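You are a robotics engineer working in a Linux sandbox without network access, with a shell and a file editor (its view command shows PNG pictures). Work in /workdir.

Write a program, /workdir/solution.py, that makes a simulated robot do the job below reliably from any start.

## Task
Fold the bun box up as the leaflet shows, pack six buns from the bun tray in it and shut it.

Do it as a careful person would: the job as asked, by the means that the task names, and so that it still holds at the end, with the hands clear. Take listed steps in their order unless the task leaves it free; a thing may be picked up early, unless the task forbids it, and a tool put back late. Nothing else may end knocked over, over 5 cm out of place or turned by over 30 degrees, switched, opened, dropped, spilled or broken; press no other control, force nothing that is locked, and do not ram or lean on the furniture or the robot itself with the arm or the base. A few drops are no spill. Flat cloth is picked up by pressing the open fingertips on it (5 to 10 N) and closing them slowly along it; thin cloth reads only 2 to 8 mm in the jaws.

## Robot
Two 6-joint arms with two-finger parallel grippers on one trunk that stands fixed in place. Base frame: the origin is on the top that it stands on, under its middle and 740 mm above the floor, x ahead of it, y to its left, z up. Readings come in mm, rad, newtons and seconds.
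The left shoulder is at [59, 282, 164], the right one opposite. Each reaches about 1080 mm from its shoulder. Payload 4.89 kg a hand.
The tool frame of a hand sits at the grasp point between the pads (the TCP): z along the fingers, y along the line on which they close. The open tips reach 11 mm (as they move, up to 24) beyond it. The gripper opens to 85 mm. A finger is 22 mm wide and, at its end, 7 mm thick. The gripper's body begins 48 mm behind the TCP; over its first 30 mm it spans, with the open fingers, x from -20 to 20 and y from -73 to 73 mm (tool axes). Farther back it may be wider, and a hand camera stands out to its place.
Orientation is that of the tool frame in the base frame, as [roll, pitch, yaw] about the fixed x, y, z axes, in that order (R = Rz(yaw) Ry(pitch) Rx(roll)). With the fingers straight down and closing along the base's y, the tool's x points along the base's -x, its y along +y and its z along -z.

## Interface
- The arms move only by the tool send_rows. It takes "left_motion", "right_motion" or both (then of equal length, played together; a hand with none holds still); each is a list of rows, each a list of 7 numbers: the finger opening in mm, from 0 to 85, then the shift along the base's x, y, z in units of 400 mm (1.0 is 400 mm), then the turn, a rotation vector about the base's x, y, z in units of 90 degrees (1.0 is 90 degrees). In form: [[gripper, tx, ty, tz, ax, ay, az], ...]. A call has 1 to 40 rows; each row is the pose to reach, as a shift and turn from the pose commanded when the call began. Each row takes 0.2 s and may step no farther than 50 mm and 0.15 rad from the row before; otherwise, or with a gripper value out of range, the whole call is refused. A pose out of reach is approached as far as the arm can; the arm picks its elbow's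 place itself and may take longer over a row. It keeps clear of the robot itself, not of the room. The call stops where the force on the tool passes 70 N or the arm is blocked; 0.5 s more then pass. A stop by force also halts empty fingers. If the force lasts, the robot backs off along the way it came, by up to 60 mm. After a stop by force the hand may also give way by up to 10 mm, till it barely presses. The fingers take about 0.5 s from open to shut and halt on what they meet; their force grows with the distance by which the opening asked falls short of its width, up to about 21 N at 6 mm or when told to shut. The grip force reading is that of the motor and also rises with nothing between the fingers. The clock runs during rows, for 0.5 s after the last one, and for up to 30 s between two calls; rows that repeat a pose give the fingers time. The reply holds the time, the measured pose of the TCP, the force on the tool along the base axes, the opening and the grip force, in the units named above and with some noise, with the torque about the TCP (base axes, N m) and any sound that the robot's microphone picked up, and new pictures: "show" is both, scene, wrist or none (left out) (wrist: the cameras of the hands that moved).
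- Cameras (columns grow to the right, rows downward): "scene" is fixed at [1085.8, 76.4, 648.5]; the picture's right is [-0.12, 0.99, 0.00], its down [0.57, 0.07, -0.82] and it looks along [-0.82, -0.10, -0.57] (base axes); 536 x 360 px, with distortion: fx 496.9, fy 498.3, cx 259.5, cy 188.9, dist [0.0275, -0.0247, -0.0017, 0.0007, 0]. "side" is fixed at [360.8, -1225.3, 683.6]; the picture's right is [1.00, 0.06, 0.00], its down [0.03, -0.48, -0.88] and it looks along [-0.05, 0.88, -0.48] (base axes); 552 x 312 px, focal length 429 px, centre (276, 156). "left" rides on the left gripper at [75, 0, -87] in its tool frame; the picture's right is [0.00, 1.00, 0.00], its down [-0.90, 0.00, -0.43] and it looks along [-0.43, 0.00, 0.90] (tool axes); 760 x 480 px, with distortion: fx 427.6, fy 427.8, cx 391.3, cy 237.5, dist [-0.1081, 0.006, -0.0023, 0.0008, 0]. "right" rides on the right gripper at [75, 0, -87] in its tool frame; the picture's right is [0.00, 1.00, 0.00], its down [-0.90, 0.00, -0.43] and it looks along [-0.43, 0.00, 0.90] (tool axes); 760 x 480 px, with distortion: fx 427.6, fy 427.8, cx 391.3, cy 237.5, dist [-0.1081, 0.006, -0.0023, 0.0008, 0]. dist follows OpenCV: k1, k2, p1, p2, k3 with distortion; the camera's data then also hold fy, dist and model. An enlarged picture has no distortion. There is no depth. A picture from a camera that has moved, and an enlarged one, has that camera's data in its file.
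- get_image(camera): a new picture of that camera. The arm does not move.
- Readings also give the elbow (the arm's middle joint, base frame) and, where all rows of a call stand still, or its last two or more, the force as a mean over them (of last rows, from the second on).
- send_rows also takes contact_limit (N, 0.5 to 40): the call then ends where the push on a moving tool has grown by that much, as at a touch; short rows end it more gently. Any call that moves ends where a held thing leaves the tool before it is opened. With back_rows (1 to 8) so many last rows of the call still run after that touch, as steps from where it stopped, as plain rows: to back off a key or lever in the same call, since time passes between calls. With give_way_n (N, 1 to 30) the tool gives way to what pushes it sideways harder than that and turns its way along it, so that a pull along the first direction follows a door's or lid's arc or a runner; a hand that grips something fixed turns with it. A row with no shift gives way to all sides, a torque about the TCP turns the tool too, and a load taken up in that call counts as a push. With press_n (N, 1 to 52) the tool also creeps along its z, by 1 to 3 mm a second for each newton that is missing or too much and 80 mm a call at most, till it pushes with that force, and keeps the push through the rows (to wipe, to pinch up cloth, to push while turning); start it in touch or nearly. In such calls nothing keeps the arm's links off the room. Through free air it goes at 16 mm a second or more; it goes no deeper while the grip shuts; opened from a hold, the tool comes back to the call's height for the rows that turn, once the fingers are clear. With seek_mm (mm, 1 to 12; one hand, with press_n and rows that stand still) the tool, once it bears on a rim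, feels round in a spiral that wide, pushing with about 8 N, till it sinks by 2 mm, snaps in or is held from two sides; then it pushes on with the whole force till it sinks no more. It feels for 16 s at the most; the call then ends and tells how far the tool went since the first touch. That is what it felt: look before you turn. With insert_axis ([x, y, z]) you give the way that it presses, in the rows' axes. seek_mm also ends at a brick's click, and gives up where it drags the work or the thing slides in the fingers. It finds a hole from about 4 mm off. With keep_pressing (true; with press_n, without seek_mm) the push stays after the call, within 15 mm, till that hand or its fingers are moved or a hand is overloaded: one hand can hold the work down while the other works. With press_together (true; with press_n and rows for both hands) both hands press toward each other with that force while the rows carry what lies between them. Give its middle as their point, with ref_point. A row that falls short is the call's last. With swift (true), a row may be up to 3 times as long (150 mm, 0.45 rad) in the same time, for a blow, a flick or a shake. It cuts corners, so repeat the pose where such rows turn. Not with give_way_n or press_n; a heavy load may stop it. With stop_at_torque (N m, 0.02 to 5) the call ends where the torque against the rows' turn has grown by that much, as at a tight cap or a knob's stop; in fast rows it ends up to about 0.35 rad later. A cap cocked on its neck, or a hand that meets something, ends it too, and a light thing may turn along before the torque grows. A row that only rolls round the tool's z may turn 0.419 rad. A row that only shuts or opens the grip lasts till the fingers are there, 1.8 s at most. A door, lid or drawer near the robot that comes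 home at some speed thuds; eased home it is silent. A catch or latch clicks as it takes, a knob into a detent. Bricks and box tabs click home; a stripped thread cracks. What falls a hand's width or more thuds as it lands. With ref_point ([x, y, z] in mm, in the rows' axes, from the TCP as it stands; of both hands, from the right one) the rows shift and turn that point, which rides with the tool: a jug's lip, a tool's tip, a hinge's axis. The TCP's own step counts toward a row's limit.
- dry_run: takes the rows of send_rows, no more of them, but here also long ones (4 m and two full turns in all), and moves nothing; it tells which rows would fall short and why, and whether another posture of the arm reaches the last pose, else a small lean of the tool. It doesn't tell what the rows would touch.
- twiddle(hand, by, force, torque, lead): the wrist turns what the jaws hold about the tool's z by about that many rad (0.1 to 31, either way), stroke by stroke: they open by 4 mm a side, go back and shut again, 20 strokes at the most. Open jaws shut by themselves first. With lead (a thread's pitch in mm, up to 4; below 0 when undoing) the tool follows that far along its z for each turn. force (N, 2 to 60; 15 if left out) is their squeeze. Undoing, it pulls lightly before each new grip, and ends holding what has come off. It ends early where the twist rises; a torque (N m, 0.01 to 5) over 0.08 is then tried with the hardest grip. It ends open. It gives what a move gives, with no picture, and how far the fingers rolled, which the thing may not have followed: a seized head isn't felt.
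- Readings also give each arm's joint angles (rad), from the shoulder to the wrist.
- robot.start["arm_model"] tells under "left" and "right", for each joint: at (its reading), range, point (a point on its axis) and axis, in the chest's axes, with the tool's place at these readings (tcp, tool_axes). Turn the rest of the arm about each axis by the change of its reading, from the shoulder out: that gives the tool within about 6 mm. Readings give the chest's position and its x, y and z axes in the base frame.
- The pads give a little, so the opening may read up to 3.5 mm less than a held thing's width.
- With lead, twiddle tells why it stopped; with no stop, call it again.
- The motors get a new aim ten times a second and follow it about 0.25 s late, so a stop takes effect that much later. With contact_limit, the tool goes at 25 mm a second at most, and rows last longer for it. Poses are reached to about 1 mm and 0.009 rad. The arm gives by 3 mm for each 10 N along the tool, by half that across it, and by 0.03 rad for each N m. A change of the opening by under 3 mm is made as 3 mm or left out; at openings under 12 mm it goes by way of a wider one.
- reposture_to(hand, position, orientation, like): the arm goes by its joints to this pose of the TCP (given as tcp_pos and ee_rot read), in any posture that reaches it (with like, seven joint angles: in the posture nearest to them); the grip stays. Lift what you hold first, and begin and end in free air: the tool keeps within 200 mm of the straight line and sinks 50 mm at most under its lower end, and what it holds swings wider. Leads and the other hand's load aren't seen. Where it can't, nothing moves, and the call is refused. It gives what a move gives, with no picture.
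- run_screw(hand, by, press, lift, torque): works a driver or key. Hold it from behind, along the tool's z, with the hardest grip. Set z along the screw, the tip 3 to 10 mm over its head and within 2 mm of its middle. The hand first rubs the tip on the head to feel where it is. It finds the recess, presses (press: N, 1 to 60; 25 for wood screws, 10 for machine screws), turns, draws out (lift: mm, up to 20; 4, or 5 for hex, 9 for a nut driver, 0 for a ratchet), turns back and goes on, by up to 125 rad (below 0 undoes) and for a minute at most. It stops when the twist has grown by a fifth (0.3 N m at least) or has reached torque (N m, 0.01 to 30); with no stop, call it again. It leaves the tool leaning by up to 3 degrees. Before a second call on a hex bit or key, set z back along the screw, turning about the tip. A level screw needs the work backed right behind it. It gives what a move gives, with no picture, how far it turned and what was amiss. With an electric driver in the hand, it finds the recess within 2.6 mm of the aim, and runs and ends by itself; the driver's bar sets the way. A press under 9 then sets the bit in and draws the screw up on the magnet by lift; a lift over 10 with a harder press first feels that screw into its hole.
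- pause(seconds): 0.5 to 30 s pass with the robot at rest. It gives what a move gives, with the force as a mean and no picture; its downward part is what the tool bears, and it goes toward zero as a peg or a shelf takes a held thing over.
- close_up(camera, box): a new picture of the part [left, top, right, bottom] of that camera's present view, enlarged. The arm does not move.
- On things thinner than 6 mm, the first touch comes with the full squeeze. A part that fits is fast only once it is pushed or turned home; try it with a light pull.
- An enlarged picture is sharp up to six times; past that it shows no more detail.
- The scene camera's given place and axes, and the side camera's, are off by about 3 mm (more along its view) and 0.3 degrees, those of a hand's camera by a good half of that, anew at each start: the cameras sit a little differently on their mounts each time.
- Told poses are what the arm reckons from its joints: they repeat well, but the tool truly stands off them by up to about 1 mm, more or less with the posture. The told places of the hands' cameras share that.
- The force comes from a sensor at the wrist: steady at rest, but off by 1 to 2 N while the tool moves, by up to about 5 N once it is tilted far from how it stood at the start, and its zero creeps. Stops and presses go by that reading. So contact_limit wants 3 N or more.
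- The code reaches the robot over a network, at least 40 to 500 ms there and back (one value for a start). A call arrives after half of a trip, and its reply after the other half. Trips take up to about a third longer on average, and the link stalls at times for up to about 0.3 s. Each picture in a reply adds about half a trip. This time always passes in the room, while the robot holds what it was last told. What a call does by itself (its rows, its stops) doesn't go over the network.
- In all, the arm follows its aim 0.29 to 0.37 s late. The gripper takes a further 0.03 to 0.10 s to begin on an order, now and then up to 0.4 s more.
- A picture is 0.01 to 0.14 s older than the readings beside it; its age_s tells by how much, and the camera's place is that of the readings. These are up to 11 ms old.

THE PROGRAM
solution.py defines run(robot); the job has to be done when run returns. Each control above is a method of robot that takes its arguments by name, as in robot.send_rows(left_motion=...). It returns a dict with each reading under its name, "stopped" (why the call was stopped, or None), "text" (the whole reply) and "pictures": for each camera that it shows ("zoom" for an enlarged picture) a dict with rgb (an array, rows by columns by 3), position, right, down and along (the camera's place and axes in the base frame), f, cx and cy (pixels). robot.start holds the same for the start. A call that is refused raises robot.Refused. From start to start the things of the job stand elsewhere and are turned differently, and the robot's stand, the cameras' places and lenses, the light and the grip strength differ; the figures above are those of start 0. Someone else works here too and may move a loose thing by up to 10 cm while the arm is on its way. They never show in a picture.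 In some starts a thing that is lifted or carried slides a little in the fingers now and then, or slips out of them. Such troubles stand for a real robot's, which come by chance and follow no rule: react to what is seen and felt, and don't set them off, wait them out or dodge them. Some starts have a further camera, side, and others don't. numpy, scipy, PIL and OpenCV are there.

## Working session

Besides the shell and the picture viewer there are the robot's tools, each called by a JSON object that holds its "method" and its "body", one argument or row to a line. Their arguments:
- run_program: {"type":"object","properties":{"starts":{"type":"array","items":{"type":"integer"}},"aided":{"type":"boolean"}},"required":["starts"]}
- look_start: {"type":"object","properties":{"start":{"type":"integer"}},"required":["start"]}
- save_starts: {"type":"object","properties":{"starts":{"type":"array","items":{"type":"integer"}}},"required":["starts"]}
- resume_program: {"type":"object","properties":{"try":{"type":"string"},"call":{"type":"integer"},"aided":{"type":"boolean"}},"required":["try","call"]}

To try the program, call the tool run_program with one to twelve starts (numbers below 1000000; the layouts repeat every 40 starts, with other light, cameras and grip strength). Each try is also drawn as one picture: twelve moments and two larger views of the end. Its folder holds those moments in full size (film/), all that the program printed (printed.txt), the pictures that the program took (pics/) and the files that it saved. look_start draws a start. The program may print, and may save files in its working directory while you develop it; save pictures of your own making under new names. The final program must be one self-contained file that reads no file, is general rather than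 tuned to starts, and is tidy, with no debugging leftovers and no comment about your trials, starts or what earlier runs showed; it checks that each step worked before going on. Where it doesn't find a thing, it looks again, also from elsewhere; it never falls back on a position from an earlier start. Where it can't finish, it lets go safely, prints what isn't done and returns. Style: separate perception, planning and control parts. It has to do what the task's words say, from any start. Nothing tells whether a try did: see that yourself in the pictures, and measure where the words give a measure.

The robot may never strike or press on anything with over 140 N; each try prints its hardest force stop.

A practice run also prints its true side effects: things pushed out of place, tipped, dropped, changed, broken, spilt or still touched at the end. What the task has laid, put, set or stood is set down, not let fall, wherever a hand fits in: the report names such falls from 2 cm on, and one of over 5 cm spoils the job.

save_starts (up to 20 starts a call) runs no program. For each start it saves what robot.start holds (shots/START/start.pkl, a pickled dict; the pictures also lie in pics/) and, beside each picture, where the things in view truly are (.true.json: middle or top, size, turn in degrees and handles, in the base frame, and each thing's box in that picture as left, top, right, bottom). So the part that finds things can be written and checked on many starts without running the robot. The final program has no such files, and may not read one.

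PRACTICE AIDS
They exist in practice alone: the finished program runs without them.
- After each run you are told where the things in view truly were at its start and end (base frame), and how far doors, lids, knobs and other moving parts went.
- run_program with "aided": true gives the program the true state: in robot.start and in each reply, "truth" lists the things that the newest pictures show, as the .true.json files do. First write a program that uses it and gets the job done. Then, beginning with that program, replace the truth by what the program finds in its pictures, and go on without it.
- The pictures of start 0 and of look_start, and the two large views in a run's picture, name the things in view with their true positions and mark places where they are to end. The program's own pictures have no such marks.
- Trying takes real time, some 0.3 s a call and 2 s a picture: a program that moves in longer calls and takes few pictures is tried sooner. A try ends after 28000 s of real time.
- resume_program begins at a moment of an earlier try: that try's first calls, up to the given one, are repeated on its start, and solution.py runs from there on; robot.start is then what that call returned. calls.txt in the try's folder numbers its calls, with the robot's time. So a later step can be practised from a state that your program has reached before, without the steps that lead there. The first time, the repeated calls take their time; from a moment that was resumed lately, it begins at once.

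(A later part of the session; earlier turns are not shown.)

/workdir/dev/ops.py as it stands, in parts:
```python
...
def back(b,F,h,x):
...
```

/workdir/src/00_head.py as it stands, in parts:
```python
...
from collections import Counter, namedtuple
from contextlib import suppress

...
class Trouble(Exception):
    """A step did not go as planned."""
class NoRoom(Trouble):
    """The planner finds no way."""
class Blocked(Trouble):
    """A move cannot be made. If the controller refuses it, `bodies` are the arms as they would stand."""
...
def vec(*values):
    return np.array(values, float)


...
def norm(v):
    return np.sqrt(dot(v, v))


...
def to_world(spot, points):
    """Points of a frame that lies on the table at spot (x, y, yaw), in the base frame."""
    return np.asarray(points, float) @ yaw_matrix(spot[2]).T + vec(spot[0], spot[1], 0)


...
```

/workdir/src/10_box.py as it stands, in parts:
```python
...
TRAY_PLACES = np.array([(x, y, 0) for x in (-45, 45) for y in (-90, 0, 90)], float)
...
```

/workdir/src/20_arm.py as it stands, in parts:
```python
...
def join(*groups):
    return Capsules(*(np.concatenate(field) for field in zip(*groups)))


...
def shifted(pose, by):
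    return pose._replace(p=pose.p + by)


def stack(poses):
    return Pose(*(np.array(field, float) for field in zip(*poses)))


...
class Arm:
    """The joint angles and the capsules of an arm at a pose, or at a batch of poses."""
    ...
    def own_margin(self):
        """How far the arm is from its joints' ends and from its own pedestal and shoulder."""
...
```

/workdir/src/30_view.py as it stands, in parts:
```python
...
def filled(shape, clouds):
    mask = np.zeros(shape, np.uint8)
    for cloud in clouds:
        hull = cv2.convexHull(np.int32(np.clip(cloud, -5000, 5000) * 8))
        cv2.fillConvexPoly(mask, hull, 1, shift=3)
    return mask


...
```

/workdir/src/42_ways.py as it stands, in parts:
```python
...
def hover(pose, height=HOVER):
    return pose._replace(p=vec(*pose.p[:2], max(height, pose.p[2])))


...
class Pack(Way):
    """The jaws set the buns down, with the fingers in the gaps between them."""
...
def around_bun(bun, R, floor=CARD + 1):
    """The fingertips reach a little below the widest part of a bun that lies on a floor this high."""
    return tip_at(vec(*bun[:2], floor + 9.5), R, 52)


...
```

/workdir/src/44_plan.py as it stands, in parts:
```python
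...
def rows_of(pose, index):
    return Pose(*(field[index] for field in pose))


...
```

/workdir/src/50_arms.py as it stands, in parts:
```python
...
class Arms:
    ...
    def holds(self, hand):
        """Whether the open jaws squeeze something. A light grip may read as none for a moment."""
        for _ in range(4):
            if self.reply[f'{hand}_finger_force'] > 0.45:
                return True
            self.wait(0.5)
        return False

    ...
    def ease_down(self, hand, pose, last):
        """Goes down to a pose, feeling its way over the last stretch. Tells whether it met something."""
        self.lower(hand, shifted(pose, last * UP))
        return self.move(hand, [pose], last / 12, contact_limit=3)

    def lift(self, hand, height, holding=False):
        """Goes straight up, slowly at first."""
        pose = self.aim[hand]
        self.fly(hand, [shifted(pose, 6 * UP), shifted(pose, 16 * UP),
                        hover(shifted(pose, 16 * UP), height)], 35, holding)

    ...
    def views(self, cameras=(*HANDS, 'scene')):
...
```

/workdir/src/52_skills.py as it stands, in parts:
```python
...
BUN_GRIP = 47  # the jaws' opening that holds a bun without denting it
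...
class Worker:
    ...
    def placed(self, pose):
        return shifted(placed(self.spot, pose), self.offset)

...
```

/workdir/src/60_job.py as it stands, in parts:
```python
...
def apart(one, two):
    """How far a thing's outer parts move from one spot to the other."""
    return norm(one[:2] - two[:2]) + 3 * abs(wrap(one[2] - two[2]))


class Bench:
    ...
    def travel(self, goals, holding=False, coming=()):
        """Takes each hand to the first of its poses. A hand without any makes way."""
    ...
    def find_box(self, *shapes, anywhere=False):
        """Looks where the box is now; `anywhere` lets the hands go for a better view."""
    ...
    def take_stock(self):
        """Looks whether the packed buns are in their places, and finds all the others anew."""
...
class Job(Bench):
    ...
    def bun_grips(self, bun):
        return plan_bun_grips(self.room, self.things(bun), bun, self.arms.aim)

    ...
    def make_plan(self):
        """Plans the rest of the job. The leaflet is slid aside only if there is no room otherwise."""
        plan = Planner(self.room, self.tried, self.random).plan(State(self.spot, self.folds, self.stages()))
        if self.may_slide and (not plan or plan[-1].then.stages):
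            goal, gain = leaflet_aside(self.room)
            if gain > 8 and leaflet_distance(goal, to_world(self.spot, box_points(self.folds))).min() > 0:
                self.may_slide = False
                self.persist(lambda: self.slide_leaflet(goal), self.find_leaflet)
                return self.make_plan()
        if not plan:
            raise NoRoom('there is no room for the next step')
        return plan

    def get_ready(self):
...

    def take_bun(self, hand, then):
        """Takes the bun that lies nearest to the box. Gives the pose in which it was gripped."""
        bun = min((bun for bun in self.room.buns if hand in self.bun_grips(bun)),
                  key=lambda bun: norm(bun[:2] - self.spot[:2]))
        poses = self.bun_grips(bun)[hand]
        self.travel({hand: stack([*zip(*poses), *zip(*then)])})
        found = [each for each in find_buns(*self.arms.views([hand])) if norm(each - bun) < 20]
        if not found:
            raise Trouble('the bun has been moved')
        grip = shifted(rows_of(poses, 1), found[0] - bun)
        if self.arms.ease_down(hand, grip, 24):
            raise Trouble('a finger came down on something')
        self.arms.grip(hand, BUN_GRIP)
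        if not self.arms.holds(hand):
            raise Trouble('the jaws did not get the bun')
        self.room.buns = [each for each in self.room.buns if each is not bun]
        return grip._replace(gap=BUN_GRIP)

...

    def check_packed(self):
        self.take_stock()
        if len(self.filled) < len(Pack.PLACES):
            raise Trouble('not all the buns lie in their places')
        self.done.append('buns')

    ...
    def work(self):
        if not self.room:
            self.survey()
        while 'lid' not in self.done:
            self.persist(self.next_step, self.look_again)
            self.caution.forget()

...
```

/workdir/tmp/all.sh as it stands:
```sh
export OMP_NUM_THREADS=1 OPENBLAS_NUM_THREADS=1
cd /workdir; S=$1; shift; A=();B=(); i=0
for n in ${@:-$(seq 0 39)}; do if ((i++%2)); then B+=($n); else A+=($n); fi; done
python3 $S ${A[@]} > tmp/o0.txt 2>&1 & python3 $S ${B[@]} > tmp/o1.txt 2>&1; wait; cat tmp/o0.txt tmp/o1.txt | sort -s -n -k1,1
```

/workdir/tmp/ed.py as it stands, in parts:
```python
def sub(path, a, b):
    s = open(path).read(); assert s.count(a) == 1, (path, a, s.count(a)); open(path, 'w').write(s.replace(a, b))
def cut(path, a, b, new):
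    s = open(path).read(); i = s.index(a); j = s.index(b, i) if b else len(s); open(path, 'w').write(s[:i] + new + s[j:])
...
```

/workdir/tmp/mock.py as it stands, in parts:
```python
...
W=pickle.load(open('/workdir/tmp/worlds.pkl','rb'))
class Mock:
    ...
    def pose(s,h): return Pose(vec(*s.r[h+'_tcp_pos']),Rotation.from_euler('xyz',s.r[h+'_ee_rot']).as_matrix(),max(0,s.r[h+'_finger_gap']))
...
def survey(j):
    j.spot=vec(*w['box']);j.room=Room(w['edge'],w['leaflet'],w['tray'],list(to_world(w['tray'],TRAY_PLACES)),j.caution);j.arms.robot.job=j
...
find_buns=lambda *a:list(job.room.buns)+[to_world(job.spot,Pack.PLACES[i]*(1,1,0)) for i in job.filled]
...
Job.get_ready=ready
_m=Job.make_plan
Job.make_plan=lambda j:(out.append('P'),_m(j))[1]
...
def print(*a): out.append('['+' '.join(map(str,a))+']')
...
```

```bash
cd /workdir/tmp && cat ed.py && python3 - <<'E'
from ed import *
cut(J,"    def take_bun(self, hand, then):","    def check_packed(self):",'''    def take_bun(self, hand, bun, then):
        """Grips a loose bun. Gives the pose in which it did."""
        poses = self.bun_grips(bun)[hand]
        self.travel({hand: stack([*zip(*poses), *zip(*then)])})
        found = [each for each in find_buns(*self.arms.views([hand])) if norm(each - bun) < 20]
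        if not found:
            raise Trouble('the bun has been moved')
        grip = shifted(rows_of(poses, 1), found[0] - bun)
        if Arm(hand, grip).own_margin() < 4:
            raise Blocked('the bun lies too near the arm')
        if self.arms.ease_down(hand, grip, 24):
            raise Trouble('a finger came down on something')
        self.arms.grip(hand, BUN_GRIP)
        if not self.arms.holds(hand):
            raise Trouble('the jaws did not get the bun')
        self.room.buns = [each for each in self.room.buns if each is not bun]
        return grip._replace(gap=BUN_GRIP)

    def set_bun_down(self, hand, pose):
        self.arms.ease_down(hand, pose, 15)
        self.arms.grip(hand, BUN_GRIP + 10)
        self.arms.lift(hand, 130)

    @contextmanager
    def bringing(self, hand, grip, down):
        """Brings the bun in the jaws over a pose. If anything goes wrong, it is put back."""
        try:
            self.arms.lift(hand, 100, holding=True)
            self.travel({hand: stack([hover(down, 105), down])}, holding=True)
            yield
            if not self.arms.holds(hand):
                raise Trouble('the bun has slipped out')
        except Trouble:
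            if self.arms.holds(hand):
                self.travel({hand: stack([hover(grip, 105), grip])})
                self.set_bun_down(hand, grip)
            raise

    def pack(self, choice):
        """Takes the loose bun that lies nearest to the box and sets it down on a free place in it."""
        hand, place = choice.hand, min(set(range(len(Pack.PLACES))) - self.filled)
        bun = min((bun for bun in self.room.buns if hand in self.bun_grips(bun)),
                  key=lambda bun: norm(bun[:2] - self.spot[:2]))
        down = around_bun(Pack.PLACES[place], choice.work.R)._replace(gap=BUN_GRIP)
        grip = self.take_bun(hand, bun, placed(self.spot, choice.work.poses))
        with self.bringing(hand, grip, placed(self.spot, down)):
            before = self.spot
            self.find_box()
            if apart(before, self.spot) > 25:
                raise Trouble('the box has been moved')
        self.set_bun_down(hand, placed(self.spot, down))
        self.filled.add(place)

    def hand_over(self):
        """Moves a bun that one hand alone can take to a free place on the tray, where both can."""
        free = [place for place in to_world(self.room.tray, TRAY_PLACES)
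                if all(norm(place - bun) > 75 for bun in self.room.buns)]
        for bun, place in itertools.product(self.room.buns, free):
            here, there = self.bun_grips(bun), self.bun_grips(place)
            if len(here) == 1 and len(there) == 2:
                hand, = here
                down = rows_of(there[hand], 1)._replace(gap=BUN_GRIP)
                with self.bringing(hand, self.take_bun(hand, bun, there[hand]), down):
                    pass
                self.set_bun_down(hand, down)
                self.take_stock()
                return True
        return False

''')
sub(J,'''        if not plan:
            raise NoRoom('there is no room for the next step')
        return plan
''','''        if not plan and 'back' in self.done and self.hand_over():
            return self.make_plan()
        if not plan:
            raise NoRoom('there is no room for the next step')
        return plan
''')
sub(H,"from contextlib import suppress","from contextlib import contextmanager, suppress")
E
cd /workdir; cat > tmp/l1.py <<'E'
import sys
sys.argv=['x']
__name__='m'
exec(open('/workdir/tmp/mock.py').read())
for n in range(40):
    w=W[n];R=Mock(n);job=Job(R);job.survey();job.folds={'x':0} and {}
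    job.spot=vec(2000,0,0)
    builtins.print(n,[''.join(h[0] for h in job.bun_grips(b)) for b in job.room.buns],w['tray'])
E
python3 tmp/l1.py
```

```text
def sub(path, a, b):
    s = open(path).read(); assert s.count(a) == 1, (path, a, s.count(a)); open(path, 'w').write(s.replace(a, b))
def cut(path, a, b, new):
    s = open(path).read(); i = s.index(a); j = s.index(b, i) if b else len(s); open(path, 'w').write(s[:i] + new + s[j:])
H, B, A, V, R2, R, W, P, T, C, K, J = ('/workdir/src/' + n + '.py' for n in '00_head 10_box 20_arm 30_view 32_room 40_room 42_ways 44_plan 46_route 50_arms 52_skills 60_job'.split())
0 ['r', 'r', 'r', 'r', 'r', 'lr'] [430. 114.  18.]
1 ['r', 'r', 'r', 'r', 'r', 'r'] [230.  94. 150.]
2 ['lr', 'lr', 'r', 'lr', 'lr', 'r'] [322. 246.  62.]
3 ['lr', 'lr', 'lr', 'lr', 'lr', 'lr'] [398. 114. 156.]
4 ['lr', 'lr', 'lr', 'lr', 'lr', 'lr'] [398.  86.  66.]
5 ['lr', 'lr', 'lr', 'lr', 'lr', 'r'] [334.  94. 164.]
6 ['lr', 'lr', 'lr', 'lr', 'r', 'r'] [246. 206. 108.]
7 ['r', 'r', 'r', 'r', 'r', 'r'] [486. 170. 172.]
8 ['lr', 'lr', 'lr', 'lr', 'lr', 'r'] [270. 170.  80.]
9 ['lr', 'lr', 'lr', 'lr', 'lr', 'lr'] [390.  98. 156.]
10 ['lr', 'lr', 'lr', 'lr', 'lr', 'r'] [318.  86.  60.]
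11 ['lr', 'lr', 'r', 'lr', 'r', 'r'] [362.  30. 156.]
12 ['lr', 'lr', 'r', 'lr', 'lr', 'r'] [346. 134. 108.]
13 ['lr', 'lr', 'lr', 'lr', 'lr', 'lr'] [406.  70. 110.]
14 ['r', 'r', 'lr', 'lr', 'lr', 'lr'] [350.  74.  32.]
15 ['lr', 'lr', 'lr', 'lr', 'lr', 'lr'] [310.  82.   4.]
16 ['lr', 'lr', 'r', 'lr', 'lr', 'r'] [274.  82. 138.]
17 ['lr', 'lr', 'r', 'lr', 'r', 'r'] [130. 206.  70.]
18 ['lr', 'lr', 'r', 'lr', 'lr', 'lr'] [350. 250.  18.]
19 ['lr', 'lr', 'lr', 'lr', 'lr', 'lr'] [370. 126. 108.]
20 ['lr', 'lr', 'lr', 'lr', 'lr', 'lr'] [286.  54. 170.]
21 ['lr', 'lr', 'lr', 'lr', 'lr', 'lr'] [478. 142. 162.]
22 ['l', 'l', 'l', 'l', 'l', 'l'] [362. 534.  26.]
23 ['lr', 'lr', 'lr', 'lr', 'lr', 'lr'] [458. 142.  58.]
24 ['r', 'r', 'r', 'r', 'r', 'r'] [358. 130. 100.]
25 ['r', 'r', 'r', 'r', 'r', 'l'] [ 378. -494.   80.]
26 ['lr', 'lr', 'lr', 'lr', 'lr', 'lr'] [386.  66. 136.]
27 ['lr', 'lr', 'lr', 'lr', 'lr', 'lr'] [430. 210. 112.]
28 ['r', 'r', 'lr', 'r', 'lr', 'lr'] [354. 126.   6.]
29 ['lr', 'r', 'r', 'lr', 'lr', 'r'] [262. 238.  10.]
30 ['lr', 'lr', 'lr', 'lr', 'lr', 'lr'] [438. 178. 158.]
31 ['lr', 'lr', 'lr', 'lr', 'lr', 'lr'] [334. 106. 166.]
32 ['lr', 'lr', 'lr', 'lr', 'lr', 'lr'] [306. 122.  10.]
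33 ['lr', 'lr', 'lr', 'lr', 'lr', 'lr'] [362.  86. 122.]
34 ['lr', 'lr', 'lr', 'lr', 'lr', 'lr'] [350.  46. 128.]
35 ['lr', 'lr', 'r', 'lr', 'lr', 'lr'] [266. 202.  12.]
36 ['lr', 'lr', 'r', 'r', 'r', 'r'] [174. 226.  96.]
37 ['lr', 'l', 'l', 'lr', 'lr', 'lr'] [ 190. -186.  100.]
38 ['r', 'r', 'r', 'lr', 'lr', 'lr'] [422. 138.  68.]
39 ['lr', 'lr', 'lr', 'lr', 'lr', 'lr'] [382. 130.  76.]
```

```bash
cd /workdir/tmp && python3 - <<'E'
from ed import *
sub(J,'''                self.take_stock()
                return True
''','''                self.room.buns.append(place)
                return True
''')
s=open('mock.py').read()
s=s.replace("_m=Job.make_plan","_h=Job.hand_over\nJob.hand_over=lambda j:(out.append('H'+str([(b.round(),list(j.bun_grips(b))) for b in j.room.buns])),_h(j))[1]\n_m=Job.make_plan")
open('mock.py','w').write(s)
E
cd /workdir; time bash tmp/all.sh tmp/mock.py 1 24 2>&1 | cut -c1-1500
```

```text
1 P L130 P >l(35,-260,32) rwL >l(10,-285,17) lwR >rt(-215,-310,107) rbeR >r(-90,-235,142) lfeL >r(-40,-185,-153) rfeR >r(60,-160,-128) lbeL >r(-40,-210,-108) frR >r(-40,-210,-93) flR lwiL >r(-65,-260,-58) rwiR >r(160,-210,-98) baL buL buL buL buL buL P H[(array([236., 194.,   0.]), ['right'])] P buL liR L130 | 297 calls 961s sim, 295s cpu []
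24 P L130 P rwL lwR rbeL lbeR rfeL >l(-90,-190,-43) lfeR frR flL >r(10,-215,-68) lwiL rwiR >l(85,-190,-78) baL >l(135,-190,-78) buL buL buL buL buL >l(210,-115,-88) buR liL L130 | 246 calls 814s sim, 55s cpu []
real	4m55.731s
user	5m49.358s
sys	0m0.302s
```

```bash
cd /workdir; cat tmp/mem.py; cat mkd; cat sum; (time python3 tmp/mem.py 12) 2>&1 | tail -8 | cut -c1-400; free -m
```

```text
import tracemalloc,sys,resource
exec(open('/workdir/tmp/mock.py').read().split("if __name__")[0])
import builtins
peaks={}
def watch(owner,name):
    f=owner[name] if isinstance(owner,dict) else getattr(owner,name)
    def w(*a,**k):
        base=tracemalloc.get_traced_memory()[0];tracemalloc.reset_peak();t=time.time()
        r=f(*a,**k);p=tracemalloc.get_traced_memory()[1]
        o=peaks.get(name,(0,0,0));peaks[name]=(max(o[0],(p-base)>>20),max(o[1],p>>20),round(o[2]+time.time()-t,1));return r
    owner.__setitem__(name,w) if isinstance(owner,dict) else setattr(owner,name,w)
for o,n in ((Moves,'__init__'),(Moves,'extend'),(globals(),'choose'),(globals(),'make_step'),(globals(),'plan_travel'),(globals(),'plan_leaflet_grips'),(globals(),'leaflet_aside')): watch(o,n)
for n in map(int,sys.argv[1:]):
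    w=W[n];R=Mock(n);out=[];t=time.time();job=Job(R);tracemalloc.start();peaks.clear()
    try: job.work();job.tidy_up()
    except Trouble as e: out.append('FAIL '+str(e))
    builtins.print(n,' '.join(out),peaks,resource.getrusage(0).ru_maxrss>>10,round(time.time()-t),flush=True)
#!/bin/bash
# dev build; optional: ./mkd TRY CALL  -> resume state from that try's log
cd /workdir; cat src/*.py dev/trace.py > solution.py
if [ -n "$1" ]; then echo "RESUME = $(grep -h "STATE {'call': $2," runs/$1/log.txt | head -1 | sed 's/.*STATE //')" >> solution.py; tail -1 solution.py | cut -c1-150; fi
python3 -m py_compile solution.py
#!/usr/bin/env python3
"""./sum RUN : digest of each start's log"""
import sys,glob,re,itertools
for d in sorted(glob.glob(f'/workdir/runs/{sys.argv[1]}*')):
    L=open(d+'/log.txt').read().split('\n');out=[]
    for l in L:
        m=re.match(r'\[(\d+)\|(\d+)\|(\d+)\] (.*)',l);c,t=(m[1],m[4]) if m else ('',l)
        if t.startswith('PLAN '):
            n=re.match(r'PLAN (.*) (left|right) cost',t)
            out.append((c,''.join(w[0] for w in n[1].split())+(n[1][-3] if 'wing' in n[1] else n[1][1] if ' ' not in n[1] else '')+n[2][0].upper()))
        elif t.startswith('CARRY'): out.append(('','>'+t[6]))
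        elif t.startswith('LGRIP'): out.append((c,'LEAF'))
        elif re.match('Trying|Giving|Not tid|Not done|DRY|.*Error|  File',t): out.append((c,'['+t.replace('Trying again: ','').replace('the ','').split('. Not done')[0][:90]+']'))
    s=[]
    for n,g in itertools.groupby(out,key=lambda x:x[1]):
        g=list(g);s.append(n+(f'x{len(g)}' if len(g)>1 else '')+('@'+g[0][0] if g[0][0] and (n[0] in '[L' or n[:2] in('ba','bu','li') or len(sys.argv)>2) else ''))
    print('==',d.split('/')[-1][4:],L[-2][:25],' '.join(s)[:900])
12 P L80 P rwL >l(59,-151,23) lwR >l(134,-126,38) rfeR rbeL >l(159,-151,93) lfeL >l(359,-151,128) lbeR frR rwiR >l(384,-126,93) flR lwiR baR >l(334,-126,88) buL buL buL buL buL buR >l(259,-126,83) liL L80 {'make_step': (4, 18, 52.6), 'choose': (24, 47, 19.5), '__init__': (39, 47, 4.4), 'extend': (7, 28, 16.5), 'leaflet_aside': (28, 34, 1.5), 'plan_travel': (11, 22, 37.0), 'plan_leaflet_grips': (28

real	2m40.571s
user	2m48.929s
sys	0m0.360s
               total        used        free      shared  buff/cache   available
Mem:            3984         349        3418          13         460        3634
Swap:              0           0           0
```

```bash
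cd /workdir; ./mkd; rm -rf tmp/src_bak_065; cp -r src tmp/src_bak_065; df -h /workdir | tail -1
```

```text
/dev/vda        252G   11G   71G  13% /
```

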